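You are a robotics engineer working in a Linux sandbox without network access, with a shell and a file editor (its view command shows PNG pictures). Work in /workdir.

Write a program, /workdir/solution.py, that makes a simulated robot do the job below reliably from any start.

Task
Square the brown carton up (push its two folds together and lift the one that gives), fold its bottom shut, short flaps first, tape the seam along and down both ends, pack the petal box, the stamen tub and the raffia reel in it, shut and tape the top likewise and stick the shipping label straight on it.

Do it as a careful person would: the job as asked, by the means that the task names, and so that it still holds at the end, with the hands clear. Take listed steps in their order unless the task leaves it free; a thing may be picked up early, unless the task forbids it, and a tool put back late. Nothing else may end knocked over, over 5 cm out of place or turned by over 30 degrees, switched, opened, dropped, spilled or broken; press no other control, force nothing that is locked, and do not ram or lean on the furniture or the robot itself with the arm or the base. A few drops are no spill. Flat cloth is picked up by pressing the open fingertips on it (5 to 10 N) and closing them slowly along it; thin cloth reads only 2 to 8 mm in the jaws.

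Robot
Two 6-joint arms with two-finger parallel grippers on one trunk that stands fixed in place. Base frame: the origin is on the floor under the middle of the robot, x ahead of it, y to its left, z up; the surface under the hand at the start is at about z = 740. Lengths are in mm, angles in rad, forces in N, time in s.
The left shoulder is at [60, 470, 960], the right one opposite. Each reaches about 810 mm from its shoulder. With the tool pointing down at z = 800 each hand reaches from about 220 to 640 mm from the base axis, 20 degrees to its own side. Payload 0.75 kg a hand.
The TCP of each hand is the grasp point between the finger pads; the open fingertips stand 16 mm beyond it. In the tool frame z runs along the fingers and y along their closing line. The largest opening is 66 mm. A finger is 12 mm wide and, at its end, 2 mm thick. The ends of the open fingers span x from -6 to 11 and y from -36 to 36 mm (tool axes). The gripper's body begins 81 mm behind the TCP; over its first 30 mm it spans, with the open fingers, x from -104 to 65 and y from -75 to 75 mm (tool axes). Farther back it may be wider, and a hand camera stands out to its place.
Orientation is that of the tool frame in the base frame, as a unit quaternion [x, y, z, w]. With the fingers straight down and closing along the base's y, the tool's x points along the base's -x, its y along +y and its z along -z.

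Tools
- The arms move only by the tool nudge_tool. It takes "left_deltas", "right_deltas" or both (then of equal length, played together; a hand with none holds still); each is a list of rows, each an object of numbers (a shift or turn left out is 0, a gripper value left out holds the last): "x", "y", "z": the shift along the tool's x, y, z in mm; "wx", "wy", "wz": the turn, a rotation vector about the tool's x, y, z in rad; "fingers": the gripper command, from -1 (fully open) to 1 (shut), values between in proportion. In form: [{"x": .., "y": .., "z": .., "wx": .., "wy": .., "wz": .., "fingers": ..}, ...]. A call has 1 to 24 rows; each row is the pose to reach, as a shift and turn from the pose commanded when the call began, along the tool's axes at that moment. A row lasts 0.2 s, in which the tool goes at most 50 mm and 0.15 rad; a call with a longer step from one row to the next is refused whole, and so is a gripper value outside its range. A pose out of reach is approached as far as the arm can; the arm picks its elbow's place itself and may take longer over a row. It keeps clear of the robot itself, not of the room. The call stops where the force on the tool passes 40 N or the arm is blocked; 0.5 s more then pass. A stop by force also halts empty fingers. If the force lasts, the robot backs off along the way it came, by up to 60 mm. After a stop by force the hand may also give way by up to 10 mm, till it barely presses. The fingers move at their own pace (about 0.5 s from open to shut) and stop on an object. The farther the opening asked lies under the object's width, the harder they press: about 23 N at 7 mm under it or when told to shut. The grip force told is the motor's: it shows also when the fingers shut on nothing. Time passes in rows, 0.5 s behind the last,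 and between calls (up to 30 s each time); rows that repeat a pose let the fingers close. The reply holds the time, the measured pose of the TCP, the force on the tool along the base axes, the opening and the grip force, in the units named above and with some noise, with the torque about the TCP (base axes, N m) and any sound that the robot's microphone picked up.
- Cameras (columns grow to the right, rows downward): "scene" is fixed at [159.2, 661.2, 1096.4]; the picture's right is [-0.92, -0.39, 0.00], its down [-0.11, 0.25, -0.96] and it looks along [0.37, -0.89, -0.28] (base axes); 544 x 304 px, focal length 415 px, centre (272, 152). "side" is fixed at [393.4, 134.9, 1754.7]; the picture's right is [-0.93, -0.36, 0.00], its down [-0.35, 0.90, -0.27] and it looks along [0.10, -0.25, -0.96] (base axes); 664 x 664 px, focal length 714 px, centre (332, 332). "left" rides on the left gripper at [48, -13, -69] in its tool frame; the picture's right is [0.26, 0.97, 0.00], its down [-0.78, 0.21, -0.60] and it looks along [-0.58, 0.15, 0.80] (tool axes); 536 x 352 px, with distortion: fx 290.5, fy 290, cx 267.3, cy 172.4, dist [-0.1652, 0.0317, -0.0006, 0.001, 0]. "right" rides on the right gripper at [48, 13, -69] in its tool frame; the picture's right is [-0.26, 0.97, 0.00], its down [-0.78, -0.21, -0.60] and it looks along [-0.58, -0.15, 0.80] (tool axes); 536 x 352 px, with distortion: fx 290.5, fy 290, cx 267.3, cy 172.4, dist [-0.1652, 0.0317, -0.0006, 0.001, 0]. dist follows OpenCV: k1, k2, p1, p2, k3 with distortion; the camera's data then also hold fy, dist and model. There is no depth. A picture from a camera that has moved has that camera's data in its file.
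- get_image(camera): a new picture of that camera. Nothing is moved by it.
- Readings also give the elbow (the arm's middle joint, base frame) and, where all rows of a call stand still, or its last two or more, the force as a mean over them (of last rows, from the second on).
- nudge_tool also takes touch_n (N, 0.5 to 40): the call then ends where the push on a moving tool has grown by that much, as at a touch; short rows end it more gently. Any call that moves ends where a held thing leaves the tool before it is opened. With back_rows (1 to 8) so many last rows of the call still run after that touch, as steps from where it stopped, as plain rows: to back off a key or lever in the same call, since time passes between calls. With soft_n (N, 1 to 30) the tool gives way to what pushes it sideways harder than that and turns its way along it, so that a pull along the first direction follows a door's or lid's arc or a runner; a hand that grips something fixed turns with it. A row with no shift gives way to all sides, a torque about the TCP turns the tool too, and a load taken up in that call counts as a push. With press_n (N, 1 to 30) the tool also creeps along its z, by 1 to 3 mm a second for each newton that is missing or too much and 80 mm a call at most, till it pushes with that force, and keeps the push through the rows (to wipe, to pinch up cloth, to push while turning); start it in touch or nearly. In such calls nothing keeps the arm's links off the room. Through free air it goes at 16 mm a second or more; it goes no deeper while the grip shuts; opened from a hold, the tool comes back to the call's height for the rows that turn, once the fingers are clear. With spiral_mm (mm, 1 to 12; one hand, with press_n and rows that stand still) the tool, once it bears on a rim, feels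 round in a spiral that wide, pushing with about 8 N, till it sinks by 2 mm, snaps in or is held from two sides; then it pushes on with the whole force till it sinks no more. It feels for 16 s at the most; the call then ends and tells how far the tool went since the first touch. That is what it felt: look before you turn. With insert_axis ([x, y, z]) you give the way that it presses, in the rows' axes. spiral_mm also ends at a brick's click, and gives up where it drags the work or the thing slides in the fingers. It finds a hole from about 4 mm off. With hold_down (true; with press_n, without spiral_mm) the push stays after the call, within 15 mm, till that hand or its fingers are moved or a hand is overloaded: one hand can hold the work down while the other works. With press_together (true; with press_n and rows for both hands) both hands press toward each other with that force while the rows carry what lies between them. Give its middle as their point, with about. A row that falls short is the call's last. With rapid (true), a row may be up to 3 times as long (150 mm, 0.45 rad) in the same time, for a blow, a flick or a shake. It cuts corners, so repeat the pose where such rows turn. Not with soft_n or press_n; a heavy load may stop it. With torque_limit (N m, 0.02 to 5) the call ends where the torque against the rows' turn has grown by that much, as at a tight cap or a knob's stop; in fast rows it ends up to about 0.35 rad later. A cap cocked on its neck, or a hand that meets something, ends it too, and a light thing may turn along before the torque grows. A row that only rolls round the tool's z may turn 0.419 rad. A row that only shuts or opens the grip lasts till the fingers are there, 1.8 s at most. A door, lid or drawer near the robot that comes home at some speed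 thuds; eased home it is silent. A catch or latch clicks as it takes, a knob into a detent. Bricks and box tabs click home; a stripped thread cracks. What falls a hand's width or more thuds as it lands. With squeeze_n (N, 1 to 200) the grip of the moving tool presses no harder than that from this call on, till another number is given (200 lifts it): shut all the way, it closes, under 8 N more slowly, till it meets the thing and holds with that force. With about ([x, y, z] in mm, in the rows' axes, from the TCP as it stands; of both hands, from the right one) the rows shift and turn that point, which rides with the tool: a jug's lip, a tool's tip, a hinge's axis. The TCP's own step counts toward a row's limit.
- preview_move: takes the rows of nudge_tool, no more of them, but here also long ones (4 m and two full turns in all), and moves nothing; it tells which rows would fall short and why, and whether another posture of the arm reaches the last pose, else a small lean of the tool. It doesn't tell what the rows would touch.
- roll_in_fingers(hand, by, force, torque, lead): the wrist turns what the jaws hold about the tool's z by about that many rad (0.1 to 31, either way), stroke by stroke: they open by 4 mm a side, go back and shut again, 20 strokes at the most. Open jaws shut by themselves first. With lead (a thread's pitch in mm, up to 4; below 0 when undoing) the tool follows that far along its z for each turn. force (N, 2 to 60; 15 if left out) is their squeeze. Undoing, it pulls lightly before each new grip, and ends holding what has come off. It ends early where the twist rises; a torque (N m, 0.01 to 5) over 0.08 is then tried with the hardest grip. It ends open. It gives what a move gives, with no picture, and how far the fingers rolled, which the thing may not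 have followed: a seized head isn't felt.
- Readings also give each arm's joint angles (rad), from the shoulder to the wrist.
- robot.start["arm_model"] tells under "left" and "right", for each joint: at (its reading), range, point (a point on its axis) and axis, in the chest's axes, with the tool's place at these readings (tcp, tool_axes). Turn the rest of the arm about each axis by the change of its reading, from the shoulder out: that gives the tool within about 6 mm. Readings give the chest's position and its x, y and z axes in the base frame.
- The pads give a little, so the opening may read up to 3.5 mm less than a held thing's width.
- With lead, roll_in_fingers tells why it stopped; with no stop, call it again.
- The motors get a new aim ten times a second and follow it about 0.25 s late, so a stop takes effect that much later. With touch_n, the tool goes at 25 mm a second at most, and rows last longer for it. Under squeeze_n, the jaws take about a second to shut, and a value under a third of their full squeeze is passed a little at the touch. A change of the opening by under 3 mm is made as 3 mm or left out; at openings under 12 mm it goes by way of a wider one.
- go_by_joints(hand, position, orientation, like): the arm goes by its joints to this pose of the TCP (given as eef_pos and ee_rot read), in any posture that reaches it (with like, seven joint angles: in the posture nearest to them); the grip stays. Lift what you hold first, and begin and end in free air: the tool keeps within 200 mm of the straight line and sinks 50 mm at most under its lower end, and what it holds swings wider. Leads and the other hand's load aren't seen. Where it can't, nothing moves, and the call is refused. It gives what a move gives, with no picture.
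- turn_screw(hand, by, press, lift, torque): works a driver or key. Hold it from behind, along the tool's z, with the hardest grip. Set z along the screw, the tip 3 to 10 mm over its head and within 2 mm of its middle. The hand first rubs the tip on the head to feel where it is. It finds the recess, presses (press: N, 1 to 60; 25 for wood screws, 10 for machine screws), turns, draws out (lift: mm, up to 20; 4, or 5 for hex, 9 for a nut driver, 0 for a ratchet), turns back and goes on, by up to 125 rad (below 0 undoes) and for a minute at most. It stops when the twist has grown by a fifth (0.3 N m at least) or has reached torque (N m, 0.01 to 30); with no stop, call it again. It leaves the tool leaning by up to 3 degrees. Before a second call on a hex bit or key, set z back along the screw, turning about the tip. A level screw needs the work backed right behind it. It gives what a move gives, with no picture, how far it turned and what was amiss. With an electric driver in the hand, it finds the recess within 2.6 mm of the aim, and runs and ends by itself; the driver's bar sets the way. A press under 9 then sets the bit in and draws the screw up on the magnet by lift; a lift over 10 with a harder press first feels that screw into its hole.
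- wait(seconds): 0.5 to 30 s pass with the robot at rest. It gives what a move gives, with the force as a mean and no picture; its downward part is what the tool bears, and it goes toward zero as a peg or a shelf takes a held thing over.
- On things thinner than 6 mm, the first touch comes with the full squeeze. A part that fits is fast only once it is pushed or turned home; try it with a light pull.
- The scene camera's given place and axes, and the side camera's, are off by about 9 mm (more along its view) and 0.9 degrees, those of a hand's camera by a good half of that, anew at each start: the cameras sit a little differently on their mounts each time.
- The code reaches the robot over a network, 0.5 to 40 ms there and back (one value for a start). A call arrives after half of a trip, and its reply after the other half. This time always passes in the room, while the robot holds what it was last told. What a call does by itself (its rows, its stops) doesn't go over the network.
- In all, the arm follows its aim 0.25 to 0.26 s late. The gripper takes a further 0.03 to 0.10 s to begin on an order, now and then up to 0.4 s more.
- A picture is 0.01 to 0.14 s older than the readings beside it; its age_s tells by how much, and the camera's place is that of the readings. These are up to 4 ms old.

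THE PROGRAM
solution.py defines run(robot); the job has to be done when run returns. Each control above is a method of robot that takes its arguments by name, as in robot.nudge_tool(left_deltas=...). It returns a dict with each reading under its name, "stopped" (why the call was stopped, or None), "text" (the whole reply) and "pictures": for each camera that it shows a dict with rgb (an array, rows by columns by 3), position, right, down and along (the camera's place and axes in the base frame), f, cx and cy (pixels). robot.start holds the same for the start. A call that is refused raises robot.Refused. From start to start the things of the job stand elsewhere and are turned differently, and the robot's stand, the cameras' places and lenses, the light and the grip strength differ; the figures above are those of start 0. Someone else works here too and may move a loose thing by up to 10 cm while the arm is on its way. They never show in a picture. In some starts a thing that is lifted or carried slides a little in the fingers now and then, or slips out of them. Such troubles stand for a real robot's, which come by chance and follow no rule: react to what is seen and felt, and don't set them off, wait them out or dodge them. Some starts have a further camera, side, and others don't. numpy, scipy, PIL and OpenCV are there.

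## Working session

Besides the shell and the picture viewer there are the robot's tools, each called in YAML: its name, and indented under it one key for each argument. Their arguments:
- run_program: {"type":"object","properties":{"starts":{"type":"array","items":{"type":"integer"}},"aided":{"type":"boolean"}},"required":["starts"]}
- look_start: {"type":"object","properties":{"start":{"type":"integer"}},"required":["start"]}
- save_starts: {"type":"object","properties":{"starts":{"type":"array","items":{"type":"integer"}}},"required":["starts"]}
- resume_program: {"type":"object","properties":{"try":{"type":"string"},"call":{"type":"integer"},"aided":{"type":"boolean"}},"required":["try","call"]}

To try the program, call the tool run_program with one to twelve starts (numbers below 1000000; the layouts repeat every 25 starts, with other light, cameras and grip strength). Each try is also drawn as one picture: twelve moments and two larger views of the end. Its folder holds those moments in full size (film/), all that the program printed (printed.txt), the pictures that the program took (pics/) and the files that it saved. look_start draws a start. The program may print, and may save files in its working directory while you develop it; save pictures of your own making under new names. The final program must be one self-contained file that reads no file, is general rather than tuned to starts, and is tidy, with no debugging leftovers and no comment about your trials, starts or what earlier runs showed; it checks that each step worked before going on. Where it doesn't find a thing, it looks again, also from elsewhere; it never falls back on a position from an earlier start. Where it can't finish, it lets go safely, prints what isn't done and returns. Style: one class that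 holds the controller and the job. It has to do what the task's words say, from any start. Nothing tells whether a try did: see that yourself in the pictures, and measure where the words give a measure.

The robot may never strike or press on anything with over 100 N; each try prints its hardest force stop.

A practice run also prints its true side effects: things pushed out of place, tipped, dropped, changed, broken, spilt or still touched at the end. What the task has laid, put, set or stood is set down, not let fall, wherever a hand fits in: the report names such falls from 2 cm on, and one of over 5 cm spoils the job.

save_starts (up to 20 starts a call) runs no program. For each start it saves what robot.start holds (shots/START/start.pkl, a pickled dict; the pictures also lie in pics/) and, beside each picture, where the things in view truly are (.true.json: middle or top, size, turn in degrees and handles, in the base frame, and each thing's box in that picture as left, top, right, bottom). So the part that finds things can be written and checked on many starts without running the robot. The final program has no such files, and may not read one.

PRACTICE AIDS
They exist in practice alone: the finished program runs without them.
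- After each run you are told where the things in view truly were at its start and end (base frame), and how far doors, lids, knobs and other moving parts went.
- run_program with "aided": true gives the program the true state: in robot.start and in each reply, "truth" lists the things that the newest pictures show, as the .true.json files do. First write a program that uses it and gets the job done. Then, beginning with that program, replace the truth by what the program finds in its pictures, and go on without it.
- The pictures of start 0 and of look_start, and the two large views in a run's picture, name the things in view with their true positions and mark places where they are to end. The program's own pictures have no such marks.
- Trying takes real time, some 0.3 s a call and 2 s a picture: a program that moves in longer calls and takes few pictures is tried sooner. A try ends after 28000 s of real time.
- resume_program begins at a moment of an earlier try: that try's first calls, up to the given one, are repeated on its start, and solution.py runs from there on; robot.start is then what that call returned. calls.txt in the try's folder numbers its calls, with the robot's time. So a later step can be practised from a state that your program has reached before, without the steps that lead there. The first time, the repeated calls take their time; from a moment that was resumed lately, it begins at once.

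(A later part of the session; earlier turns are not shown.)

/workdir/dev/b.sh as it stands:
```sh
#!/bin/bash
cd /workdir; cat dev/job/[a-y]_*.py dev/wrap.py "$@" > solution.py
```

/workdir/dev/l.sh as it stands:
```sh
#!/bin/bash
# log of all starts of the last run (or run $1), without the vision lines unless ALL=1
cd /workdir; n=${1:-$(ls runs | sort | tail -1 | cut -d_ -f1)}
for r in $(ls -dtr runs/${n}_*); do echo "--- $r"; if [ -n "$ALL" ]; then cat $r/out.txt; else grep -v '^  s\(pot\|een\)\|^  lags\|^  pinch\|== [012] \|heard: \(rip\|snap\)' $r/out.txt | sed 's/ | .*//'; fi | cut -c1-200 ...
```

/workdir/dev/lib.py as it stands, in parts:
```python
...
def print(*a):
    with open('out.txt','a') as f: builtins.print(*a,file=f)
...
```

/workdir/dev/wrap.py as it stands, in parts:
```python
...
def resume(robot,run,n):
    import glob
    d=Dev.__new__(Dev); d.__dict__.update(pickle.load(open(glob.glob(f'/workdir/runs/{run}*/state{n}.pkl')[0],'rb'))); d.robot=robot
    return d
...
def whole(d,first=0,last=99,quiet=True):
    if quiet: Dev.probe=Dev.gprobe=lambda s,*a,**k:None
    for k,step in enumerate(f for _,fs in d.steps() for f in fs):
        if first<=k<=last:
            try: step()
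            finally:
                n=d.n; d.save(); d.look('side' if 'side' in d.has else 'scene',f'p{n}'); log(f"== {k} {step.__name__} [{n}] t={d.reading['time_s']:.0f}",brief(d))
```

```bash
cd /workdir; cat dev/job/d_stand.py dev/job/e_close.py
```

```text
    # ------------------------------------------------------------ standing the tube on its top flaps

    def standing_place(self):
        return max(self.edge + 70, 405), -145

    def ways_up(self):
        """Ways to take the tube by its upper bottom flap and swing it, bottom up, to where `self.box` is.

        Their last two poses lead on to the place where it will be shut.
        """
        x, y, yaw, corner = self.lying
        start = vec(x, y, TABLE + CARD) + rz(yaw) @ vec(-HINGE[0], -WIDTH * cos(corner), WIDTH * sin(corner) + CARD / 2)
        end, last = self.on_box(self.hinge('right'), DOWN)[0], vec(*self.work, self.rim) - SIDE * rz(SEAM)[:, 1]
        for first, slant, early in itertools.product((15, 25, 35, 45), (20, 10, 30, 0, -8, -15, -22), (0, 0.25)):
            in_flap = frame([cos(slant), sin(slant), 0], [sin(slant), -cos(slant), 0])

            def held(hinge, facing, pitch):
                turn = rz(facing) @ ry(pitch)
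                return hinge + turn @ vec(-50, 0, 0), turn @ in_flap

            p, R = held(start, yaw, 0)[0], held(start, yaw, first)[1]
            before = p - 68 * held(start, yaw, 0.6 * first)[1][:, 2]
            swing = [held(start + moved * (end - start) + rise * UP, yaw + turned * (TURNED - 90 - yaw), pitch)
                     for moved, rise, turned, pitch in ((0.1 + early, 110, early / 2, 42), (0.3 + early, 110, 0.2 + early, 58),
                                                        (0.7 + early, 80, 0.6 + early, 75), (1, 45, 1, 91), (1, 30, 1, 91))]
            if self.room(self.arm_balls('right', before, R), PLATFORM) > 8:
                yield [(before + 120 * UP, R), (before, R, OPEN), (p, R), (p + 2.4 * first * UP, R), *swing,
                       held((end + last) / 2 + 22 * UP, (TURNED + SEAM) / 2 - 90, 91), held(last + 22 * UP, SEAM - 90, 91)]

    def stand_up(self):
        """Stands the tube bottom up; the right hand keeps hold of its flap."""
        self.rim = TABLE + FLAP + 2 * HINGE[0]
        self.box = vec(*self.standing_place(), TURNED, 74, 0, 0, 0, 0)
        way, posture = self.easiest('right', self.ways_up())
        self.park('left')
        self.travel('right', *way[0], posture)
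        self.settle(2, right=way[1])
        self.move(right=way[2], step=12)
        (p, R), rise = way[2], way[3][0] - way[2][0]
        slack = 50 * np.tan(np.arcsin(-R[2, 2]))
        self.set_grip('right', jaws(CARD + slack + 4))
        self.move(right=[(p + share * rise, R, jaws(CARD + (1 - share) * slack)) for share in (0.15, 0.4)], step=5)
        self.set_grip('right', SHUT)
        self.probe()
        self.move(right=way[3:-2], step=18, turn=5)
        self.anchor('right')
        self.probe()
        self.lower('right', 40)
        self.probe()

    def lower(self, hand, most, stride=4.0):
        """Lowers a hand till what it holds rests on something; tells whether it does."""
        p, R = self.aim[hand]
        lags = []
        for depth in np.arange(stride, most + stride, stride):
            self.move(**{hand: (p - depth * UP, R)})
            lags.append(self.pose(hand)[0][2] - self.aim[hand][0][2])
            if lags[-1] > min(lags) + 3.5:
                break
        log('  lags', np.array(lags))
        self.move(**{hand: (self.aim[hand][0] + (lags[-1] - min(lags) - 1) * UP, R)})
        self.anchor(hand)
        return lags[-1] > min(lags) + 3.5

    def box_solids(self, box):
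        """The standing carton; `box` holds its place, turn and corner, and the flaps to the right, far, left and near."""
        below = np.full(4, 0.0 if self.rim > TABLE + FLAP + HINGE[0] else 90.0)
        return vec(*box[:2], self.rim - HINGE[0]) + carton_plates(box[3], np.r_[box[4:], below]) @ rz(box[2]).T

    def find_box(self, *hands):
        """Measures the standing carton and its upper flaps."""
        middle = vec(*self.box[:2], self.rim - 30)
        views = [self.look_from(hand, middle + place, middle) for hand in hands for place in BOX_VIEWS[hand]]
        box = self.measure(views, 'card', self.box_solids, self.box, np.r_[25, 25, 8, 10, np.where(self.box[4:] > 85, 0.5, 12)])
        if box is None:
            raise RuntimeError('the carton is not to be found')
        self.box = box

    def note_pinch(self, hand):
        """Works out from the measured carton where a hand holds its long flap."""
        p, R = self.aim[hand]
        origin, turn, _ = self.on_box(self.hinge(hand), rx(-MIRROR[hand] * self.box[LONG_FLAP[hand]]))
        self.pinch[hand] = (p - origin) @ turn, turn.T @ R
        log('  pinch', self.pinch[hand][0], np.degrees(rotvec(self.pinch[hand][1] @ DOWN.T)))

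    def carry_box(self, hand, x, y, yaw, lift):
        """Carries or slides the carton by the long flap that a hand holds."""
        start, way = self.box[:3].copy(), []
        for share in np.linspace(0, 1, 7):
            self.box[:3] = start + share * (vec(x, y, yaw) - start)
            p, R, _ = self.flap_pinch(hand, self.box[LONG_FLAP[hand]])
            way.append((p + lift * UP, R))
        self.move(**{hand: way}, step=15, turn=5)
        self.anchor(hand)
        if lift:
            self.lower(hand, 30)

    # ------------------------------------------------------------ folding an end shut

    def on_box(self, place, R, grip=None):
        """A waypoint given in the carton's frame: from the middle of its rim, x along the seam."""
        turn = rz(self.box[2])
        return vec(*self.box[:2], self.rim) + turn @ place, turn @ R, grip

    def bear(self, hand, force):
        """Has the hand's next moves exert a force, given in the carton's frame."""
        self.push[hand] = rz(self.box[2]) @ force

    def hinge(self, hand):
        """The middle of the hinge of the long flap on a hand's side."""
        return -MIRROR[hand] * vec(WIDTH * cos(self.box[3]), WIDTH * sin(self.box[3]) + CARD, 0) / 2

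    def square_frame(self, hand):
        """Sets the carton's frame to where it will be once it has come square behind the wall that a hand holds."""
        before = self.hinge(hand)
        self.box[3] = 90
        self.box[:2] += (rz(self.box[2]) @ (before - self.hinge(hand)))[:2]

    def flap_pinch(self, hand, angle, back=0.0, grip=None):
        """The pose that holds the long flap on a hand's side while it is folded in by an angle."""
        turn, (place, R) = rx(-MIRROR[hand] * angle), self.pinch[hand]
        return self.on_box(self.hinge(hand) + turn @ (place - back * R[:, 2]), turn @ R, grip)

    def take_flap(self, hand, along, height, R):
        """Pinches the long flap on a hand's side."""
        self.pinch[hand] = vec(along, 0, height), R
        angle = self.box[LONG_FLAP[hand]]
        p, R, _ = self.flap_pinch(hand, angle, 65)
        self.hover(hand, p, R, self.rim + 190)
        self.settle(2, **{hand: (p, R, jaws(44))})
        self.move(**{hand: self.flap_pinch(hand, angle)}, step=12)
        self.set_grip(hand, SHUT)

    def splay(self, left, right):
        """Bends the long flaps, which both hands hold, so far out that they come to rest at these angles."""
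        for angles in ((left / 0.58 - 10, right / 0.58 - 10), (left, right)):
            self.move(**{hand: self.flap_pinch(hand, angle) for hand, angle in zip(HANDS, angles)}, step=10, turn=5)
        self.box[[LONG_FLAP['left'], LONG_FLAP['right']]] = left, right

    def on_short_flap(self, end, angle, across, R, gap=3.0):
        """Shut fingers on the far (1) or near (-1) short flap; they follow its arc and then go straight down.

        Returns the waypoint and the force that it takes.
        """
        inward, radius = vec(-end * cos(angle), 0, -sin(angle)), min(68, 58 / max(sin(angle), 0.1))
        place = vec(end * (END - radius * sin(angle)), across, radius * cos(angle) - CARD) - (gap + CARD / 2) * inward
        return self.on_box(*by_tip(place, R), SHUT), (1 + max(angle, 0) / 25) * inward

    def press_short_flap(self, hand, end, last, stance):
        """Folds a short flap in with a fingertip; `stance(angle)` tells where across it and with what axes.

        The other hand holds its long flap aside till the short one is past, and then against it, which squares the carton.
        """
        start, other = self.box[SHORT_FLAP[end]], OTHER[hand]

        def guide(angle):
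            self.box[LONG_FLAP[other]] = np.interp(angle, (20, 40), (-5, 3))
            return {other: self.flap_pinch(other, self.box[LONG_FLAP[other]])}

        self.move(**guide(start), step=6)
        (p, R, _), _ = self.on_short_flap(end, start, *stance(start), 30)
        self.hover(hand, p, R, self.rim + 170)
        self.settle(2, **{hand: (p, R, SHUT)})
        for angle in np.linspace(last, start + 8, int((last - start) / 15) + 1)[::-1]:
            waypoint, force = self.on_short_flap(end, angle, *stance(angle))
            self.bear(hand, force)
            self.move(**{hand: waypoint}, **guide(angle), step=8)
            self.probe()

    def crease(self, end, across, R):
        """The left hand folds a short flap well in, so that it stays half down."""
        self.press_short_flap('left', end, 102, lambda angle: (across, R))
        self.push['left'] = np.zeros(3)
        way = [self.on_short_flap(end, angle, across, R, gap)[0] for angle, gap in ((75, 3), (50, 3), (35, 15))]
        p, R, _ = way[-1]
        self.move(left=way + [(p - 70 * R[:, 2] + 70 * UP, R)], step=20)
        self.anchor('left')
        self.box[SHORT_FLAP[end]] = 48

    def hold_far_flap(self):
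        """The right hand draws the far short flap over and keeps it down."""
        def stance(angle):
            share = np.clip((angle - 10) / 50, 0, 1)
            return 18 * share - 30, tool(90, 30 - 25 * share)

        self.press_short_flap('right', 1, 96, stance)

    def astride(self, y, z, roll, finger, opening=66.0, x=-74.0):
        """The left hand astride its long flap from the near end, by its inner (-1) or outer (1) fingertip."""
        R = tool(-5, 63, roll)
        place = vec(x, y, z) + (finger + 1) / 2 * opening * R[0, 1] * vec(1, 0, 0)
        return self.on_box(*by_tip(place, R, finger * (opening / 2 + 1)), jaws(opening))

    def fold_left_flap(self):
        """The left hand's inner finger keeps the near flap down till the outer one has leaned the long flap over it."""
        self.set_grip('left', OPEN)
        for *station, force in ((40, 56, 0, -1, 66, -74, 0), (36, 25, 0, -1, 66, -80, 3), (30, 1, 0, -1, 66, -90, 8),
                                (26, -3, 35, -1, 66, -92, 13), (24, -4, 62, -1, 66, -92, 16), (24, -4, 72, -1, 56, -92, 16),
                                (24, -4, 76, -1, 45, -92, 16), (24, -4, 78, -1, 34, -92, 16), (24, -4, 78, -1, 23, -92, 15),
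                                (29, 19, 46, 1, 30, -92, 11), (29, 19, 30, 1, 41, -92, 10), (29, 18, 20, 1, 53, -88, 10),
                                (29, 16, 12, 1, 66, -82, 10), (30, 9, -4, 1, 66, -76, 10), (30, 6, -12, 1, 66, -74, 12)):
            self.bear('left', -force * UP)
            self.move(left=self.astride(*station), step=8, turn=5)
            self.probe()
        self.bear('left', -16 * UP)
        self.move(left=[self.astride(30, 6, -12, 1, opening) for opening in (55, 44, 33, 22, 11, 0)]
                  + [self.astride(28, 6, 3, -1, opening) for opening in (0, 11, 22, 33, 44, 55, 66, 66)]
                  + [self.astride(32, 6, -20, -1)], turn=5)
        self.probe()
        self.back_off('right', 0, None, 150)

    def fold_right_flap(self):
        """The right hand pushes its long flap over, against the left hand's outer finger behind the other wall."""
        R = tool(90, 40)

        def at(angle, gap=3.0):
            return self.on_box(*by_tip(vec(-42, -SIDE, 0) + rx(-angle) @ vec(0, -CARD / 2 - gap, 68 - angle / 10), R), SHUT)

        start = self.box[LONG_FLAP['right']]
        p, axes, _ = at(start, 25)
        self.move(right=(p + (self.rim + 150 - p[2]) * UP, axes))
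        self.settle(2, right=at(start, 25))
        for angle, force in ((15, 2), (40, 3), (65, 6), (82, 9), (90, 13)):
            self.bear('right', force * vec(0, cos(angle), -sin(angle)))
            self.move(right=at(angle), step=8)
            self.probe()

    def span_seam(self):
        """The left hand opens across the seam and holds both long flaps down."""
        self.bear('left', -14 * UP)
        self.move(left=[self.astride(28, 6, 4, -1, opening) for opening in (66, 55, 44, 33, 22, 11, 0, 0)]
                  + [self.astride(30, 6, -8, 1, opening) for opening in (0, 11, 22, 33, 44, 56, 56)], turn=5)
        self.probe()
        self.bear('left', -24 * UP)
        self.move(left=self.astride(29, 6, 0, 1, 56), turn=4)
        self.back_off('right', 0, None, 150)
        self.box[4:] = 90

    def prepare_bottom(self):
        """Creases the short flap at the blunt corner, which keeps the tube square from then on."""
        self.find_box('left')
        self.note_pinch('right')
        self.square_frame('right')
        self.crease(1, -66, tool(230, 58))
        self.box[3] = 80
        self.find_box('left')
        self.note_pinch('right')
        self.probe()
        self.carry_box('right', *self.work, SEAM, 22)
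        self.find_box('left')
        self.note_pinch('right')
        self.probe()

    def prepare_top(self):
        """Slides the packed carton back to where both hands can work on it."""
        self.find_box('right')
        self.take_flap('right', 10, 58, tool(0, 15))
        self.carry_box('right', *self.work, SEAM, 0)
        self.find_box('left')
        self.note_pinch('right')
        self.probe()

    def fold_shut(self):
        """Folds the short flaps and then the long ones; the left hand ends holding the seam down."""
        self.square_frame('right')
        self.crease(-1, -58, tool(-35, 48))
        self.find_box('left')
        self.probe()
        self.take_flap('left', -88, 62, tool(0, 62))
        self.box[LONG_FLAP['right']] = -3
        self.back_off('right', 70, jaws(30), 60)
        self.square_frame('left')
        self.hold_far_flap()
        self.fold_left_flap()
        self.fold_right_flap()
        self.span_seam()
        self.probe()
```

```bash
cd /workdir; cat dev/job/f_tape.py dev/job/g_flip.py dev/job/h_pack.py dev/job/i_label.py dev/job/j_job.py
```

```text
    # ------------------------------------------------------------ taping

    def find_gun(self):
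        self.find('right', 'tape gun')
        self.gun = self.things['tape gun']
        if self.gun_home is None or np.linalg.norm(self.gun - self.gun_home) > 25:
            self.gun_home = self.gun

    def gun_grip(self, pitch=0.0, rise=0.0):
        """The right hand's pose at the handle of the gun where it lies."""
        return placed(GUN_GRIP + rise * UP, *self.gun), rz(self.gun[2]) @ ry(pitch) @ GUN_IN_HAND.T

    @staticmethod
    def held_gun(points, hold):
        """Points of the gun from the TCP, in the gun's nominal axes; `hold` tells how far it has slid and pivoted."""
        return (points - GUN_GRIP) @ ry(hold[3]).T + hold[:3]

    def roller_at(self, x, z, lean, y=0.0):
        """The right hand's pose that has the roller at a place on the carton, the handle leaning toward its near end.

        The gun is canted a little, which keeps the handle's end resting on the hand.
        """
        axes = rx(10) @ frame([0, -1, 0], [sin(lean), 0, -cos(lean)])
        return self.on_box(vec(x, y, z) - axes @ self.held_gun(ROLLER, self.hold), axes @ GUN_IN_HAND.T)

    def carry_way(self):
        """The way of the gun from its place on the table to over the carton."""
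        def hanging(place, share, pitch):
            return place, rz(self.gun[2] + share * (self.box[2] - 90 - self.gun[2])) @ ry(pitch) @ GUN_IN_HAND.T

        return [self.gun_grip(24, 90), self.gun_grip(38, 190), hanging(vec(440, -490, 1010), 0.45, 50),
                hanging(vec(460, -450, self.rim + 160), 0.9, 68), self.roller_at(100, 45, 12, -130)]

    def take_gun(self):
        self.find_gun()
        p, R = self.gun_grip(22)
        self.travel('right', p + 110 * UP, R)
        self.settle(1.5, right=(p + 45 * UP, R, OPEN))
        self.move(right=(p, R), step=15)
        self.set_grip('right', SHUT)
        self.hold = vec(13, 0, 0, 0)
        self.push['right'] = GUN_WEIGHT * UP
        self.move(right=self.carry_way(), step=30)

    def sight_gun(self):
        """Measures with the left camera how the gun has settled in the jaws."""
        p, R = self.pose('right')
        hold = self.measure([self.view('left')], 'gun', lambda at: p + self.held_gun(GUN, at) @ (R @ GUN_IN_HAND).T, self.hold, (6, 3, 4, 3))
        self.hold = self.hold if hold is None else hold

    def roll_to(self, x, z, lean, step):
        """Moves the roller along the seam, making up for how far the arm trails to one side."""
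        trail = (self.aim['right'][0] - self.pose('right')[0]) @ rz(self.box[2])[:, 1]
        self.move(right=self.roller_at(x, z, lean, 2 + np.clip(trail, -8, 8)), step=step)
        return self.heard('rip')

    def tape_seam(self):
        """Rolls the tape on from the middle of the seam to its far end; tells how often it was heard to run."""
        top, runs = CARD / 2 + ROLLER_RADIUS + 2, 0
        self.settle(2, right=self.roller_at(-12, top + 14, 12))
        self.sight_gun()
        self.gprobe()
        self.settle(2, right=self.roller_at(-12, top + 8, 12, 2))
        self.push['right'] = (GUN_WEIGHT - 9) * UP
        for x in range(-12, 121, 11):
            runs += self.roll_to(x, top, 12, 6)
            if x in (-12, 32, 98):
                self.sight_gun()
                self.gprobe()
        self.push['right'] = GUN_WEIGHT * UP
        return runs

    def tape_wall(self):
        """Hooks the roller over the far end and draws it against the wall, harder and harder as the gun gives way."""
        wall, depth, runs = END + CARD / 2 + ROLLER_RADIUS, 17, 0
        self.move(right=self.roller_at(wall + 8, 22, 18), step=12)
        self.settle(2, right=self.roller_at(wall + 8, -6, 18, 2))
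        widest = self.opening('right') + 3.5
        for z, lean in ((-6, 18), (-25, 12), (-44, 5)):
            for _ in range(5):
                depth += 8 * (self.opening('right') < widest)
                if self.roll_to(wall - depth, z, lean, 10):
                    runs += 1
                    break
            self.gprobe()
        self.move(right=[self.roller_at(wall + 5, -40, 8), self.roller_at(wall + 5, 45, 12, -40)], step=15)
        return runs

    def return_gun(self):
        self.gun = self.gun_home - self.hold[0] * rz(self.gun_home[2])[:, 0]
        self.move(right=self.carry_way()[::-1], step=30)
        self.push['right'] = np.zeros(3)
        self.move(right=self.gun_grip(22, 2), step=12)
        self.back_off('right', 0, OPEN, 120)

    def stroke(self, normal, turn, place):
        """The way of shut fingertips that clamp two opposite walls and slide the carton round.

        The left one's wall faces `normal` at first. Each station holds both hands' poses and the way that wall faces.
        """
        half = (END if abs(wrap(normal - self.box[2], 180)) < 45 else SIDE) + CARD / 2
        shares = np.linspace(0, 1, 3 + int(abs(turn) / 20))
        for share, gap, z in [(0, 30, 80), (0, 26, 20), (0, 20, -25), *[(share, 3, -25) for share in shares], (1, 22, -25), (1, 30, 80)]:
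            facing, middle = normal + share * turn, vec(*(self.box[:2] + share * (place - self.box[:2])), self.rim + z)
            axes = {'left': tool(-50 - facing / 4, np.interp(facing, (50, 85), (54, 46))), 'right': tool(50 + facing / 4, 42)}
            out = rz(facing)[:, 0]
            yield {hand: (*by_tip(middle - MIRROR[hand] * (half + gap) * out, axes[hand]), SHUT) for hand in HANDS}, out

    def shove(self, stroke):
        way = [poses for poses, _ in stroke]
        for hand in HANDS:
            self.travel(hand, *way[0][hand][:2])
        self.move(**way[1])
        self.settle(3, **way[2])
        for poses, out in stroke[3:-2]:
            self.push = {hand: MIRROR[hand] * 10 * out for hand in HANDS}
            self.move(**poses, step=12)
        self.probe()
        self.push = {hand: np.zeros(3) for hand in HANDS}
        self.both(way[-2:], step=15)
        self.anchor(*HANDS)
        self.park('left')

    def place_box(self, place, yaw):
        """Brings the shut carton to a place and a heading, by strokes as long as the arms can follow."""
        for _ in range(9):
            turn = yaw - self.box[2]
            if abs(turn) < 5 and np.linalg.norm(place - self.box[:2]) < 15:
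                return
            choices = [(normal, np.clip(normal + share * turn, 46, 162) - normal) for share in np.linspace(1, 0, 19)
                       for normal in 40 + (self.box[2] - 40) % 90 + vec(0, 90) if normal < 165]
            for normal, by in sorted(choices, key=lambda choice: abs(turn - choice[1])):
                stroke = list(self.stroke(normal, by, place))
                if all(self.ease(hand, [poses[hand] for poses, _ in stroke], USUAL) > 0.08 for hand in HANDS):
                    break
            else:
                raise RuntimeError('the carton is out of reach')
            log(' stroke', round(normal), round(by))
            self.shove(stroke)
            self.box[:3] = *place, self.box[2] + by
            self.find_box('right')
        raise RuntimeError('the carton does not stay where it is slid')

    def hold_seam(self):
        """The left hand presses on the near end of the seam."""
        p, R, grip = self.astride(29, 6, 0, 1, 56)
        self.travel('left', p + 80 * UP, R)
        self.settle(2, left=(p + 20 * UP, R, grip))
        self.bear('left', -24 * UP)
        self.move(left=(p, R), step=8)

    def tape(self):
        """Tapes the seam from its middle and down the far end, turns the carton round and does the other half."""
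        self.find_box('right')
        for half in range(2):
            if half:
                self.back_off('left', 30, None, 90)
                self.box[2] -= 180
                self.place_box(self.work, SEAM)
                self.hold_seam()
            self.take_gun()
            log('RUNS', self.tape_seam(), self.tape_wall())
            self.return_gun()
        self.back_off('left', 30, None, 90)
        self.park('left')
        self.find_box('right')

    # ------------------------------------------------------------ turning the carton over

    def clamp(self, x, height, roll, tilt, gap):
        """Both hands' open fingertips on the long walls, rolled about the line between them."""
        half = SIDE + CARD / 2 + gap + 6 * cos(tilt)
        return {hand: self.on_box(*by_tip(vec(x, -MIRROR[hand] * half, TABLE + height - self.rim), ry(roll) @ tool(90 * MIRROR[hand], tilt)), jaws(50))
                for hand in HANDS}

    def quarter_turn(self, start, lifted, end):
        """Lifts the carton between the pads' ends, which grip only while level, rolls it a quarter and sets it down."""
        self.settle(1.5, **self.clamp(*start, 90, 90, 7))
        self.move(**self.clamp(*start, 90, 90, 0), step=4)
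        for hand in HANDS:
            self.bear(hand, vec(0, 15 * MIRROR[hand], 0))
        self.move(**self.clamp(*start, 90, 90, -1))
        self.both([self.clamp(*lifted, roll, 90, -1) for roll in (90, 60, 30, 0)] + [self.clamp(end[0], end[1] + 15, 0, 84, -1)], step=12, turn=6)
        self.probe()
        self.move(**self.clamp(*end, 0, 84, -1), step=4)
        self.probe()
        self.push = {hand: np.zeros(3) for hand in HANDS}
        self.move(**self.clamp(*end, 0, 84, 12), step=8)
        self.anchor(*HANDS)

    def turn_over(self):
        """Turns the carton onto its end wall and from there onto its bottom, midway between the goods and the gun."""
        self.place_box(self.flip_place, 4)
        for hand, pose in self.clamp(0, 290, 90, 90, 50).items():
            self.travel(hand, *pose[:2], vec(0, 0, 1, 2, 1, -1))
        self.move(**self.clamp(0, 160, 90, 90, 25))
        self.quarter_turn((0, 145), (-10, 215), (-35, 123))
        self.both([self.clamp(-20, 160, 0, 90, 16), self.clamp(0, 160, 90, 90, 16)])
        self.quarter_turn((0, 156), (-20, 200), (-32, 78))
        self.both([self.clamp(-32, 130, 0, 70, 30), self.clamp(-32, 270, 0, 50, 60)], step=20)
        self.anchor(*HANDS)
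        self.rim = TABLE + 2 * HINGE[0] + CARD / 2
        self.box[3:] = 180 - self.box[3], 0, 0, 0, 0

    # ------------------------------------------------------------ packing

    def slot_way(self, name, tilt):
        """The right hand's way down to a thing's place in the carton, with the gripper's body midway between the flaps."""
        along, across, azimuth, _ = SLOTS[name]
        p, R, _ = self.on_box(vec(along, across, TABLE + 2 * CARD + GRIP_HEIGHT[name] - self.rim), tool(azimuth, tilt))
        return [(p + rise * UP, R) for rise in (self.clear_height - p[2], 190, 25, 0)]

    def stow(self, name):
        """The right hand sets a thing into the carton; tells whether it did."""
        grip = self.pick('right', name, SLOTS[name][3])
        if grip is None:
            return False
        high, before, _ = self.grip_way('right', name, self.things[name], *grip)
        self.move(right=[(before[0] + 25 * UP, before[1]), high], step=25)
        way = self.slot_way(name, grip[1])
        if self.holds('right'):
            self.travel('right', *way[0])
            self.settle(1.5, right=way[1])
        if not self.holds('right'):
            self.back_off('right', 0, OPEN, 40)
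            return False
        self.move(right=way[2], step=15)
        self.probe()
        self.set_down('right', *way[3])
        self.probe()
        self.move(right=way[2::-1], step=20)
        self.anchor('right')
        return True

    def plan_packing(self):
        """The next of the goods, and the left hand's plan to bring it if the right one can't get at any."""
        def worth(name, at):
            return self.best_grip('right', name, at, SLOTS[name][3])[0]

        direct = max((worth(name, self.things[name]), name) for name in self.loose)
        if direct[0] > 0.55:
            return direct[1], None
        near = self.box[:2] + (0, 190)
        good, name, *plan = max((plan[0], name, *plan[1:]) for name in self.loose
                                for plan in [self.plan_shift(name, near, lambda at: worth(name, at) if at[1] < 170 else 0)])
        if max(good, direct[0]) <= 0:
            raise RuntimeError('the goods are out of reach')
        return (name, plan) if good > direct[0] + 0.15 or direct[0] <= 0 else (direct[1], None)

    def pack(self):
        for _ in range(14):
            self.park('right')
            for name in self.loose:
                self.find('left', name)
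            name, plan = self.plan_packing()
            if plan:
                self.shift(name, *plan)
                continue
            self.park('left')
            self.find_box('right')
            if self.stow(name):
                self.loose.remove(name)
            if not self.loose:
                return
        raise RuntimeError('the goods could not be packed')

    # ------------------------------------------------------------ labelling

    @staticmethod
    def label_grip(end, yaw, pitch, slant, roll):
        """The left hand's pose with the label's free end, at a place, between fingers that point down by `pitch`."""
        R = tool(yaw + slant, 90 - pitch, roll)
        return by_tip(end + 21 * rz(yaw)[:, 0], R)

    def label_ways(self, *grip):
        """The left hand's ways to the label and out of the feeder with it, and down onto the carton."""
        x, y, yaw = self.things['label']

        def at_feeder(back, rise):
            return self.label_grip(vec(x, y, TABLE + 74 + rise) - (57 + back) * rz(yaw)[:, 0], yaw, 15, *grip)

        def on_carton(back, rise):
            return self.label_grip(self.on_box(LABEL_PLACE + (-57 - back, 0, rise), DOWN)[0], self.box[2], 22, *grip)

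        return ([at_feeder(*station) for station in ((45, 150), (45, 0), (0, 0), (25, 6), (45, 22), (55, 150))],
                [on_carton(*station) for station in ((-20, 115), (-20, 72), (-20, 56), (-12, 42), (-5, 28), (-1, 15), (0, 6), (26, 9), (45, 30), (60, 120))])

    def best_label_grip(self):
        """The fingers' slant and roll on the label that leave the arm most reach and room."""
        def worth(grip):
            take, lay = self.label_ways(*grip)
            room = self.room(np.concatenate([self.arm_balls('left', *pose) for pose in take[1:5]])[4:], self.prisms()[[1, 2]])
            return min(self.ease('left', take + lay, USUAL) / 0.25, room / 20, 1) - abs(grip[0]) / 200

        return max(itertools.product((0, -15, 15, -30), (90, -90)), key=worth)

    def dab(self, x, y):
        """The right hand's shut fingertips press on a spot of the label and stay there."""
        def at(rise):
            return self.on_box(*by_tip(LABEL_PLACE + (x, y, rise), tool(120, 20)), SHUT)

        self.push['right'] = np.zeros(3)
        p, R = self.aim['right']
        if p[2] > self.rim + 80:
            self.travel('right', *at(110)[:2])
        else:
            self.move(right=(p + 22 * UP, R))
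        self.settle(3, right=at(18))
        self.bear('right', -8 * UP)
        self.move(right=at(1), step=6)

    def label(self):
        """The left hand lays the label on a long flap, along the seam, and the right one presses it down."""
        self.park('right')
        self.find('left', 'label')
        grip = self.best_label_grip()
        log(' label grip', grip)
        take, lay = self.label_ways(*grip)
        self.travel('left', *take[0])
        self.move(left=(*take[1], jaws(34)))
        self.settle(1.5, left=take[1])
        self.move(left=take[2], step=10)
        self.set_grip('left', SHUT)
        self.move(left=take[3:], step=12)
        self.move(left=lay[0], step=25)
        self.settle(1, left=lay[1])
        self.move(left=lay[2:7], step=6)
        self.dab(30, 0)
        self.set_grip('left', jaws(8))
        self.move(left=lay[7:9], step=6)
        self.move(left=lay[9])
        self.anchor('left')
        self.park('left')
        for x, y in ((0, 0), (-38, 0), (-42, 24), (0, 24), (42, 24), (42, -24), (0, -24), (-42, -24)):
            self.dab(x, y)
        self.back_off('right', 0, None, 130)

    # ------------------------------------------------------------ the job

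    def steps(self):
        return [('find the things', [self.calibrate, self.survey, self.clear_goods]),
                ('square the carton up', [self.square]),
                ('fold its bottom shut', [self.stand_up, self.prepare_bottom, self.fold_shut]),
                ('tape its bottom', [self.tape]),
                ('pack the goods', [self.turn_over, self.pack]),
                ('fold its top shut', [self.prepare_top, self.fold_shut]),
                ('tape its top', [self.tape]),
                ('stick the label on', [self.label])]
```

```bash
cd /workdir; cat > dev/r1.py <<'E'
def main(robot):
    d=resume(robot,'118_start8',208); whole(d,6,6,quiet=False)
E
bash dev/b.sh dev/r1.py; ls runs | tail -8; ls dev | tr '\n' ' '
```

```text
115_start1
116_start1
117_start2
117_start3
117_start4
118_start6
118_start7
118_start8
a1.py a2.py all.py b.sh c.py clear.py e1.py e10.py e11.py e12.py e13.py e14.py e15.py e16.py e17.py e18.py e19.py e2.py e20.py e21.py e22.py e23.py e24.py e25.py e26.py e27.py e28.py e29.py e3.py e30.py e31.py e32.py e4.py e5.py e6.py e7.py e8.py e9.py f1.py f2.py f3.py f4.py f5.py f6.py f7.py g.py h.py job l.sh lib.py mk.sh mock.py off.py r1.py s.sh t.py v.py wrap.py z.py 
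```

resume_program:
  try: "118_start8"
  call: 208
  aided: true

```text
start 8: the program ran to its end; ended at 320 s after 99 calls; force stops 0; side effects: carton is still touched; carton right bottom is still touched; picture: runs/119_start8/film.png
truly, at the start (base frame, mm): brown carton middle [395.0, -196.0, 742.0], turned -91.0 degrees; petal box middle [302.0, 76.0, 760.0], turned -77.0 degrees; brown carton inside top [351.0, -195.0, 828.0], turned -91.0 degrees; stamen tub middle [408.0, 180.0, 769.0], turned -94.0 degrees; raffia reel middle [400.0, 84.0, 765.0], turned -88.0 degrees; shipping label middle [535.0, 145.0, 815.0], turned -112.0 degrees; brown carton left wall middle [396.0, -161.0, 749.0], turned to 2.0 degrees (shut 90.0, open 0.0); brown carton left bottom flap middle [306.0, -159.0, 749.0], turned to 0.0 degrees (shut 90.0, open 0.0); brown carton front bottom flap middle [301.0, -194.0, 742.0], turned to 0.0 degrees (shut 90.0, open 0.0); brown carton back wall middle [392.0, -366.0, 752.0], turned to 178.0 degrees (shut 90.0, open 0.0); brown carton left top flap middle [486.0, -162.0, 749.0], turned to 0.0 degrees (shut 90.0, open 0.0); brown carton back bottom flap middle [299.0, -364.0, 752.0], turned to 0.0 degrees (shut 90.0, open 0.0); brown carton front top flap middle [489.0, -197.0, 742.0], turned to 0.0 degrees (shut 90.0, open 0.0); brown carton right wall middle [392.0, -401.0, 745.0], turned to 2.0 degrees (shut 90.0, open 0.0); brown carton back top flap middle [486.0, -367.0, 752.0], turned to 0.0 degrees (shut 90.0, open 0.0); brown carton right bottom flap middle [302.0, -399.0, 745.0], turned to -0.0 degrees (shut 90.0, open 0.0)
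truly, at the end (base frame, mm): brown carton middle [434.0, -84.0, 879.0], turned 166.0 degrees; petal box middle [302.0, 76.0, 760.0], turned -77.0 degrees; brown carton inside top [411.0, -168.0, 922.0], turned 166.0 degrees; stamen tub middle [408.0, 180.0, 769.0], turned -94.0 degrees; raffia reel middle [368.0, 109.0, 765.0], turned -29.0 degrees; shipping label middle [535.0, 145.0, 815.0], turned -112.0 degrees; brown carton right bottom flap middle [337.0, -147.0, 908.0], turned to 109.2 degrees (shut 90.0, open 0.0); brown carton front bottom flap middle [429.0, -95.0, 971.0], turned to 14.3 degrees (shut 90.0, open 0.0); brown carton right wall middle [298.0, -138.0, 874.0], turned to 92.2 degrees (shut 90.0, open 0.0); brown carton back bottom flap middle [403.0, -222.0, 953.0], turned to 51.7 degrees (shut 90.0, open 0.0); brown carton right top flap middle [303.0, -137.0, 784.0], turned to 2.8 degrees (shut 90.0, open 0.0); brown carton front top flap middle [438.0, -78.0, 785.0], turned to -6.4 degrees (shut 90.0, open 0.0); brown carton left bottom flap middle [490.0, -191.0, 926.0], turned to 89.9 degrees (shut 90.0, open 0.0); brown carton back wall middle [397.0, -253.0, 875.0], turned to 87.8 degrees (shut 90.0, open 0.0); brown carton back top flap middle [403.0, -240.0, 784.0], turned to 17.5 degrees (shut 90.0, open 0.0); brown carton left wall middle [534.0, -199.0, 880.0], turned to 92.1 degrees (shut 90.0, open 0.0)
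truly, parts that move: brown carton left wall turns from 90 (shut) to 0 (open) degrees: 2 at the start, 2 to 135 on the way, 92.1 at the end; brown carton left bottom flap turns from 90 (shut) to 0 (open) degrees: 0 at the start, 0 to 101 on the way, 89.9 at the end; brown carton front bottom flap turns from 90 (shut) to 0 (open) degrees: 0 at the start, -2.7 to 70.5 on the way, 14.3 at the end; brown carton back wall turns from 90 (shut) to 0 (open) degrees: 178 at the start, 45 to 178 on the way, 87.8 at the end; brown carton left top flap turns from 90 (shut) to 0 (open) degrees: 0 at the start, 0 to 0 on the way, 0 at the end; brown carton back bottom flap turns from 90 (shut) to 0 (open) degrees: 0 at the start, -8.4 to 90.3 on the way, 51.7 at the end; brown carton front top flap turns from 90 (shut) to 0 (open) degrees: 0 at the start, -6.4 to 12.9 on the way, -6.4 at the end; brown carton right wall turns from 90 (shut) to 0 (open) degrees: 2 at the start, 2 to 135 on the way, 92.2 at the end
```

```bash
cd /workdir; ALL=1 bash dev/l.sh; cat tmp/crop.py; ls runs/119_start8 | head -100 | tr '\n' ' '
```

```text
--- runs/119_start8
[216] l p=277,-139,1007 e=0,0,4 F=-4,12,-2 r p=383,-223,980 e=0,-2,0 F=4,2,-1 w=2.3 w 87 B -0 -3 52 5 T ? -0 0 -0 (455,-57,879 160 91)
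[218] l p=290,-147,1005 e=-4,-1,7 F=-6,13,-1 r p=387,-223,981 e=3,-3,0 F=-4,-6,-2 w=2.7 w 86 B -1 -2 52 14 T ? -0 0 -0 (462,-60,876 159 90)
[220] l p=301,-155,999 e=-8,-4,9 F=-10,13,0 r p=392,-221,981 e=7,-7,0 F=-1,-9,-3 w=2.7 w 87 B -1 1 52 22 T ? -0 0 -0 (464,-60,876 159 90)
[222] l p=314,-160,989 e=-8,-4,12 F=-10,16,3 r p=392,-221,980 e=6,-7,0 F=1,-8,-3 w=2.7 w 87 B -1 1 52 36 T ? -0 0 -0 (464,-60,876 159 90)
[224] l p=321,-161,983 e=-3,-4,24 F=-3,-1,12 r p=392,-220,981 e=7,-7,0 F=-1,-7,-4 w=2.7 w 88 B -1 1 52 46 T ? -1 0 -0 (464,-60,876 159 90)
[226] l p=328,-159,958 e=2,-2,15 F=1,-5,9 r p=389,-216,981 e=4,-2,0 F=-3,-5,-2 w=2.7 w 88 B -1 2 52 73 T 2 -1 0 -0 (459,-56,876 159 90)
[228] l p=328,-159,936 e=1,-1,9 F=2,-3,7 r p=389,-216,981 e=3,-2,0 F=-2,-4,0 w=2.7 w 88 B -1 3 52 100 T 2 -1 ? -0 (459,-56,876 159 90)
  seen card [ 419.2 -137.   -21.5   88.8    3.3   46.3   -1.7   46.3] [ 0.3  0.6  0.3  0.4  0.7 10.5  0.5 11.5] 141 45
[237] l p=427,113,1126 e=-1,0,4 F=-11,7,-8 r p=388,-214,981 e=3,-1,0 F=-2,-3,0 w=2.7 w 88 B -1 3 52 74 T ? -1 0 -0 (457,-54,876 159 90)
[248] l p=369,-28,990 e=-1,-1,1 F=-1,6,0 w=2.3 r p=477,-176,983 e=-3,2,0 F=9,4,4 w 88 B 1 1 54 50 T 2 ? 0 -0 (454,-53,878 159 91)
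[250] l p=368,-28,990 e=-1,0,0 F=-3,6,0 w=2.3 r p=474,-171,970 e=-3,3,2 F=-9,-8,1 w 88 B 1 1 65 50 T 1 0 0 -0 (453,-53,877 160 90)
[252] l p=369,-28,990 e=-1,0,1 F=0,5,0 w=2.3 r p=471,-170,954 e=-5,3,1 F=1,3,6 w 88 B 2 1 81 50 T 1 0 0 ? (454,-53,877 160 90)
[254] l p=369,-28,990 e=-1,0,1 F=0,4,-1 w=2.3 r p=471,-171,940 e=-4,3,1 F=1,2,6 w 88 B 2 1 94 50 T 1 0 0 ? (454,-53,877 160 90)
[257] l p=371,-36,985 e=2,1,-6 F=3,-9,-2 r p=471,-171,939 e=-4,3,1 F=-3,-2,5 w 88 B 2 1 95 50 T 1 0 0 ? (454,-54,876 160 90)
[259] l p=362,-36,959 e=0,2,-1 F=2,-2,5 r p=471,-171,939 e=-4,3,0 F=-1,-1,5 w 88 B 2 0 96 67 T 1 0 0 -0 (454,-54,876 160 90)
[261] l p=352,-37,934 e=2,3,-1 F=3,-3,7 r p=471,-171,939 e=-4,3,0 F=-1,0,5 w 88 B 2 0 96 102 T 1 0 0 -0 (454,-54,876 160 90)
[263] l p=356,-49,952 e=4,3,3 F=2,5,13 r p=471,-171,937 e=-4,2,-1 F=-2,-2,5 w 88 B 6 -0 96 97 T 1 -0 0 -0 (454,-53,876 159 90)
[265] l p=354,-63,962 e=3,4,4 F=-1,6,14 r p=471,-171,937 e=-4,2,-1 F=-2,-2,4 w 89 B 30 -0 97 93 T ? -1 0 -0 (454,-53,876 159 90)
[267] l p=351,-68,959 e=5,5,3 F=0,6,16 r p=471,-171,937 e=-4,2,-1 F=-3,-1,4 w 89 B 42 -0 97 93 T ? -0 0 -0 (454,-54,876 159 90)
[269] l p=349,-70,954 e=5,4,3 F=-1,9,16 r p=472,-172,937 e=-3,1,-1 F=-1,-2,4 w 89 B 52 -0 97 93 T ? 0 0 -0 (454,-55,876 159 90)
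[271] l p=348,-71,951 e=8,4,4 F=4,-2,17 r p=472,-172,937 e=-3,1,-1 F=-2,-3,4 w 89 B 61 -0 98 92 T ? 0 0 -0 (453,-55,876 159 90)
[273] l p=346,-71,946 e=8,4,5 F=7,-7,18 r p=471,-171,936 e=-4,2,-2 F=-2,-2,3 w 89 B 70 -0 98 92 T ? -0 0 -0 (453,-54,876 159 90)
[275] l p=344,-76,948 e=10,6,4 F=4,7,12 r p=471,-171,936 e=-4,2,-3 F=0,-1,4 w 88 B 64 -0 98 93 T ? 6 0 -0 (449,-60,876 161 90)
[277] l p=345,-81,950 e=13,9,6 F=1,14,13 w=42.9 r p=471,-172,936 e=-4,1,-3 F=-2,-2,4 w 88 B 55 -0 98 92 T ? 10 0 -0 (447,-63,876 161 90)
[279] l p=344,-90,951 e=11,8,6 F=-1,16,13 w=54.7 r p=472,-174,936 e=-3,0,-3 F=-3,-5,6 w 88 B 52 -0 98 96 T ? 9 0 -0 (444,-67,876 163 90)
[281] l p=343,-101,951 e=7,6,7 F=-5,17,14 w=66.1 r p=475,-177,936 e=0,-4,-3 F=-2,-6,5 w 88 B 51 -0 98 94 T ? 6 0 -0 (442,-72,876 166 90)
[283] l p=347,-102,959 e=9,5,13 F=-4,16,19 r p=475,-178,935 e=0,-5,-3 F=-1,-7,6 w 88 B 51 -0 98 94 T ? 7 0 -0 (442,-73,876 166 90)
[285] l p=350,-101,963 e=12,6,16 F=1,5,18 w=66.1 r p=475,-178,935 e=0,-5,-3 F=-1,-7,6 w 88 B 51 -0 99 93 T ? 7 0 -0 (442,-73,876 166 90)
[287] l p=360,-37,917 e=-1,6,-13 F=3,-4,5 r p=470,-170,934 e=-5,3,-4 F=-1,1,3 w 88 B 30 -1 100 107 T 5 7 0 -0 (448,-60,876 161 90)
[293] l p=360,-36,915 e=-1,8,-15 F=1,2,5 r p=350,-201,1005 e=-1,0,0 F=-5,-7,0 w 88 B 30 5 88 113 T 3 -0 ? -0 (447,-34,878 171 88)
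[295] l p=363,-33,915 e=2,10,-16 F=1,4,6 r p=363,-184,992 e=3,-6,0 F=-4,-12,1 w 88 B 30 12 88 115 T 4 -0 ? -0 (443,-8,879 -179 86)
[297] l p=367,-29,913 e=6,15,-18 F=3,8,4 w=66.1 r p=371,-170,970 e=5,-7,0 F=-4,-15,5 w 88 B 30 37 88 113 T 11 -0 ? -0 (447,-2,875 -178 88)
[299] l p=367,-29,912 e=7,15,-18 F=2,7,5 w=66.1 r p=371,-164,959 e=3,-6,6 F=-1,-11,18 w 88 B 30 56 88 112 T 13 -0 ? -0 (447,-1,874 -179 89)
[301] l p=367,-28,912 e=6,15,-18 F=2,4,4 w=66.1 r p=370,-161,952 e=3,-3,7 F=3,-5,18 w 88 B 30 81 89 112 T 13 -0 ? -0 (447,-1,874 -179 89)
[303] l p=365,-78,925 e=25,25,-19 F=0,27,7 w=58.9 r p=369,-162,945 e=1,-5,1 F=-1,-10,19 w 92 B 14 90 90 103 T -6 18 ? -0 (445,-62,876 170 91)
[306] l p=351,-93,923 e=10,12,-17 F=2,11,14 w=57.0 r p=365,-155,1095 e=0,0,0 F=-1,0,-4 w 92 B 14 52 90 109 T -6 17 ? 3 (434,-84,879 166 91)
== 6 fold_shut [306] t=320 w 92 B 14 52 90 109 T -6 18 ? 3 (434,-84,879 166 91) | reel 368,109,765 -29 | tub 408,180,769 -94 | box 302,76,760 -77 | label 535,145,815 -112
import sys,glob,os,re,cv2,numpy as np; sys.path.insert(0,'/workdir/tmp'); from mont import mont
run=sorted(glob.glob('/workdir/runs/*'),key=os.path.getmtime)[-1]; pat,cols,sc,x0,y0,x1,y1=sys.argv[1:8]
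fs=sorted(glob.glob(f'{run}/{pat}.png'),key=lambda f:[int(x) if x.isdigit() else x for x in re.split(r'(\d+)',f)])
cv2.imwrite('/workdir/tmp/a.png',mont([(255*(cv2.imread(f)[int(y0):int(y1),int(x0):int(x1)]/255.)**.75).astype(np.uint8) for f in fs],int(cols),float(sc),[os.path.basename(f)[:-4] for f in fs]))
calls.txt film film.png out.txt p215.png p217.png p219.png p221.png p223.png p225.png p227.png p236.png p247.png p249.png p251.png p253.png p256.png p258.png p260.png p262.png p264.png p266.png p268.png p270.png p272.png p274.png p276.png p278.png p280.png p282.png p284.png p286.png p292.png p294.png p296.png p298.png p300.png p302.png p305.png p306.png pics printed.txt solution.py state209.pkl state210.pkl state211.pkl state212.pkl state213.pkl state214.pkl state215.pkl state216.pkl state217.pkl state218.pkl state219.pkl state220.pkl state221.pkl state222.pkl state223.pkl state224.pkl state225.pkl state226.pkl state227.pkl state228.pkl state229.pkl state230.pkl state231.pkl state233.pkl state234.pkl state236.pkl state237.pkl state238.pkl state239.pkl state240.pkl state241.pkl state242.pkl state243.pkl state244.pkl state245.pkl state246.pkl state247.pkl state248.pkl state249.pkl state250.pkl state251.pkl state252.pkl state253.pkl state254.pkl state255.pkl state256.pkl state257.pkl state258.pkl state259.pkl state260.pkl state261.pkl state262.pkl state263.pkl state264.pkl state265.pkl state266.pkl state267.pkl 
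```

```bash
cd /workdir; python3 - <<'E'
import cv2,numpy as np
a=cv2.imread('runs/119_start8/p272.png'); print(a.shape)
E
python3 tmp/crop.py 'p2[678]*' 5 1.0 250 150 560 420; sed -n 1,200p runs/096*/solution.py | grep -n "fold_left_flap" ; grep -A14 "def fold_left_flap" runs/096*/solution.py; cat runs/096*/out.txt | head -40 | cut -c1-170
```

```text
(664, 664, 3)
    def fold_left_flap(self):
        """The left hand's inner finger keeps the near flap down till the outer one has leaned the long flap over it."""
        self.set_grip('left', OPEN)
        for station, force in (((40, 56, 0, -1), (0, 0)), ((36, 25, 0, -1), (0, 3)), ((33, 1, 0, -1), (0, 5)), ((32, -2, 35, -1), (2, 5)),
                               ((26, -2, 62, -1), (4, 6)), ((42, 44, 45, 1), (5, 5)), ((31, 26, 20, 1), (4, 6)),
                               ((30, 10, -4, 1), (1, 9)), ((30, 6, -12, 1), (0, 12))):
            self.bear('left', -vec(0, *force))
            self.move(left=self.astride(*station), step=8, turn=5)
            self.probe()
        self.bear('left', -16 * UP)
        self.move(left=[self.astride(30, 6, -12, 1, opening) for opening in (55, 44, 33, 22, 11, 0)]
                  + [self.astride(28, 6, 3, -1, opening) for opening in (0, 11, 22, 33, 44, 55, 66, 66)]
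                  + [self.astride(32, 6, -20, -1)], turn=5)
        self.probe()
        self.back_off('right', 0, None, 150)
[370] l p=267,-116,1035 e=0,0,0 F=0,1,-5 r p=564,-168,1035 e=0,0,0 F=-8,-3,-3 w 88 B 90 90 90 90 T 0 1 ? 0 (350,-84,876 -127 90)
  seen card [ 421.1 -131.9 -126.2   87.2   87.    83.3   87.8   90.1] [ 0.3  0.4  0.2  0.3  1.5  3.3  2.5 12. ] 226 44
[386] l p=250,-79,1035 e=0,0,0 F=0,0,-4 r p=582,-204,1044 e=0,0,0 F=-11,-3,-4 w 88 B 90 90 90 90 T 0 1 -0 0 (372,-202,876 -36 90)
  seen card [ 426.3 -128.2  -35.4   88.4   87.2   85.4   98.9   91.6] [ 0.4  0.4  0.3  0.3  2.8  2.2  8.  11.6] 183 47
[404] l p=398,18,1040 e=0,0,0 F=-1,0,-5 r p=438,-295,1040 e=0,0,0 F=0,0,-4 w 88 B 90 90 90 90 T 0 0 ? 0 (385,-223,876 -22 90)
  seen card [ 423.7 -138.8  -22.1   89.1   85.7   85.4  105.2   90.5] [ 0.3  0.4  0.3  0.4  2.7  1.3 10.2 11.6] 174 54
  seen gun [ 596.1 -475.2    8.7] [0.3 0.3 0.1] 194 35
  seen gun [12.3  4.8  8.5  5.3] [0.4 1.9 0.8 0.4] 49 29
[435] l p=346,-104,943 e=1,1,2 F=-1,0,24 r p=391,-160,1159 e=0,0,0 F=-6,-4,-6 w=21.8 t=466 gun h=12,5,8 tw=-0 pv=3 roller=-12,8,32  0 0 ? ? (385,-223,876 -22 90)
  TEXT 438 ['heard: rip']
  seen gun [ 9.  -2.2  5.9  4.6] [0.9 1.  0.6 0.3] 49 43
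[440] l p=346,-104,943 e=1,1,2 F=0,1,24 r p=385,-166,1142 e=-1,-2,0 F=5,3,4 w=21.8 t=468 gun h=12,5,8 tw=-0 pv=4 roller=-16,3,16  0 1 ? ? (385,-223,876 -22 90)
  TEXT 442 ['heard: rip']
  TEXT 443 ['heard: rip']
  seen gun [ 8.7 -3.1  4.9  4.2] [0.9 1.4 0.5 0.2] 73 30
[446] l p=346,-104,943 e=1,1,2 F=0,0,24 r p=432,-182,1142 e=-2,1,1 F=-6,-2,-1 w=21.8 t=472 gun h=11,5,8 tw=-0 pv=4 roller=30,7,17  0 1 ? ? (385,-223,876 -22 90)
  TEXT 447 ['heard: rip']
  TEXT 449 ['heard: rip']
  TEXT 451 ['heard: rip']
  seen gun [ 7.9 -4.4  4.2  4.3] [0.9 2.1 0.6 0.3] 54 36
[454] l p=346,-104,943 e=2,1,3 F=1,-1,23 r p=494,-208,1142 e=-2,1,1 F=-7,-1,0 w=21.8 t=478 gun h=12,5,8 tw=-0 pv=4 roller=98,7,16  0 1 ? ? (385,-223,876 -22 90)
  TEXT 455 ['heard: rip']
  TEXT 459 ['heard: snap']
  TEXT 460 ['heard: rip']
[461] l p=346,-104,943 e=2,1,3 F=-1,-1,25 r p=495,-214,1112 e=7,-7,-5 F=13,2,-3 w=22.0 t=484 gun h=12,4,8 tw=1 pv=4 roller=137,-4,-12  0 1 ? ? (385,-223,876 -22 90)
  TEXT 462 ['heard: rip']
[463] l p=346,-104,943 e=2,1,3 F=0,1,23 r p=507,-216,1101 e=5,-8,1 F=-5,-4,-6 w=22.3 t=485 gun h=12,3,7 tw=3 pv=4 roller=139,-1,-24  0 1 ? ? (385,-223,876 -22 90)
  TEXT 464 ['heard: rip']
[465] l p=346,-104,943 e=2,1,3 F=0,0,24 r p=522,-222,1081 e=5,-10,2 F=-4,-3,-5 w=22.9 t=486 gun h=13,1,7 tw=5 pv=3 roller=137,-2,-46  0 1 ? ? (385,-223,876 -22 90)
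RUNS 7 3
  TEXT 467 ['heard: snap']
[472] l p=323,-94,1041 e=0,0,0 F=1,1,-4 r p=498,-515,890 e=0,0,1 F=0,0,-5 w 88 B 90 90 90 90 T 0 1 ? ? (385,-223,876 -22 90)
  seen gun [ 585.9 -477.2    9.1] [0.4 0.3 0.1] 192 40
```

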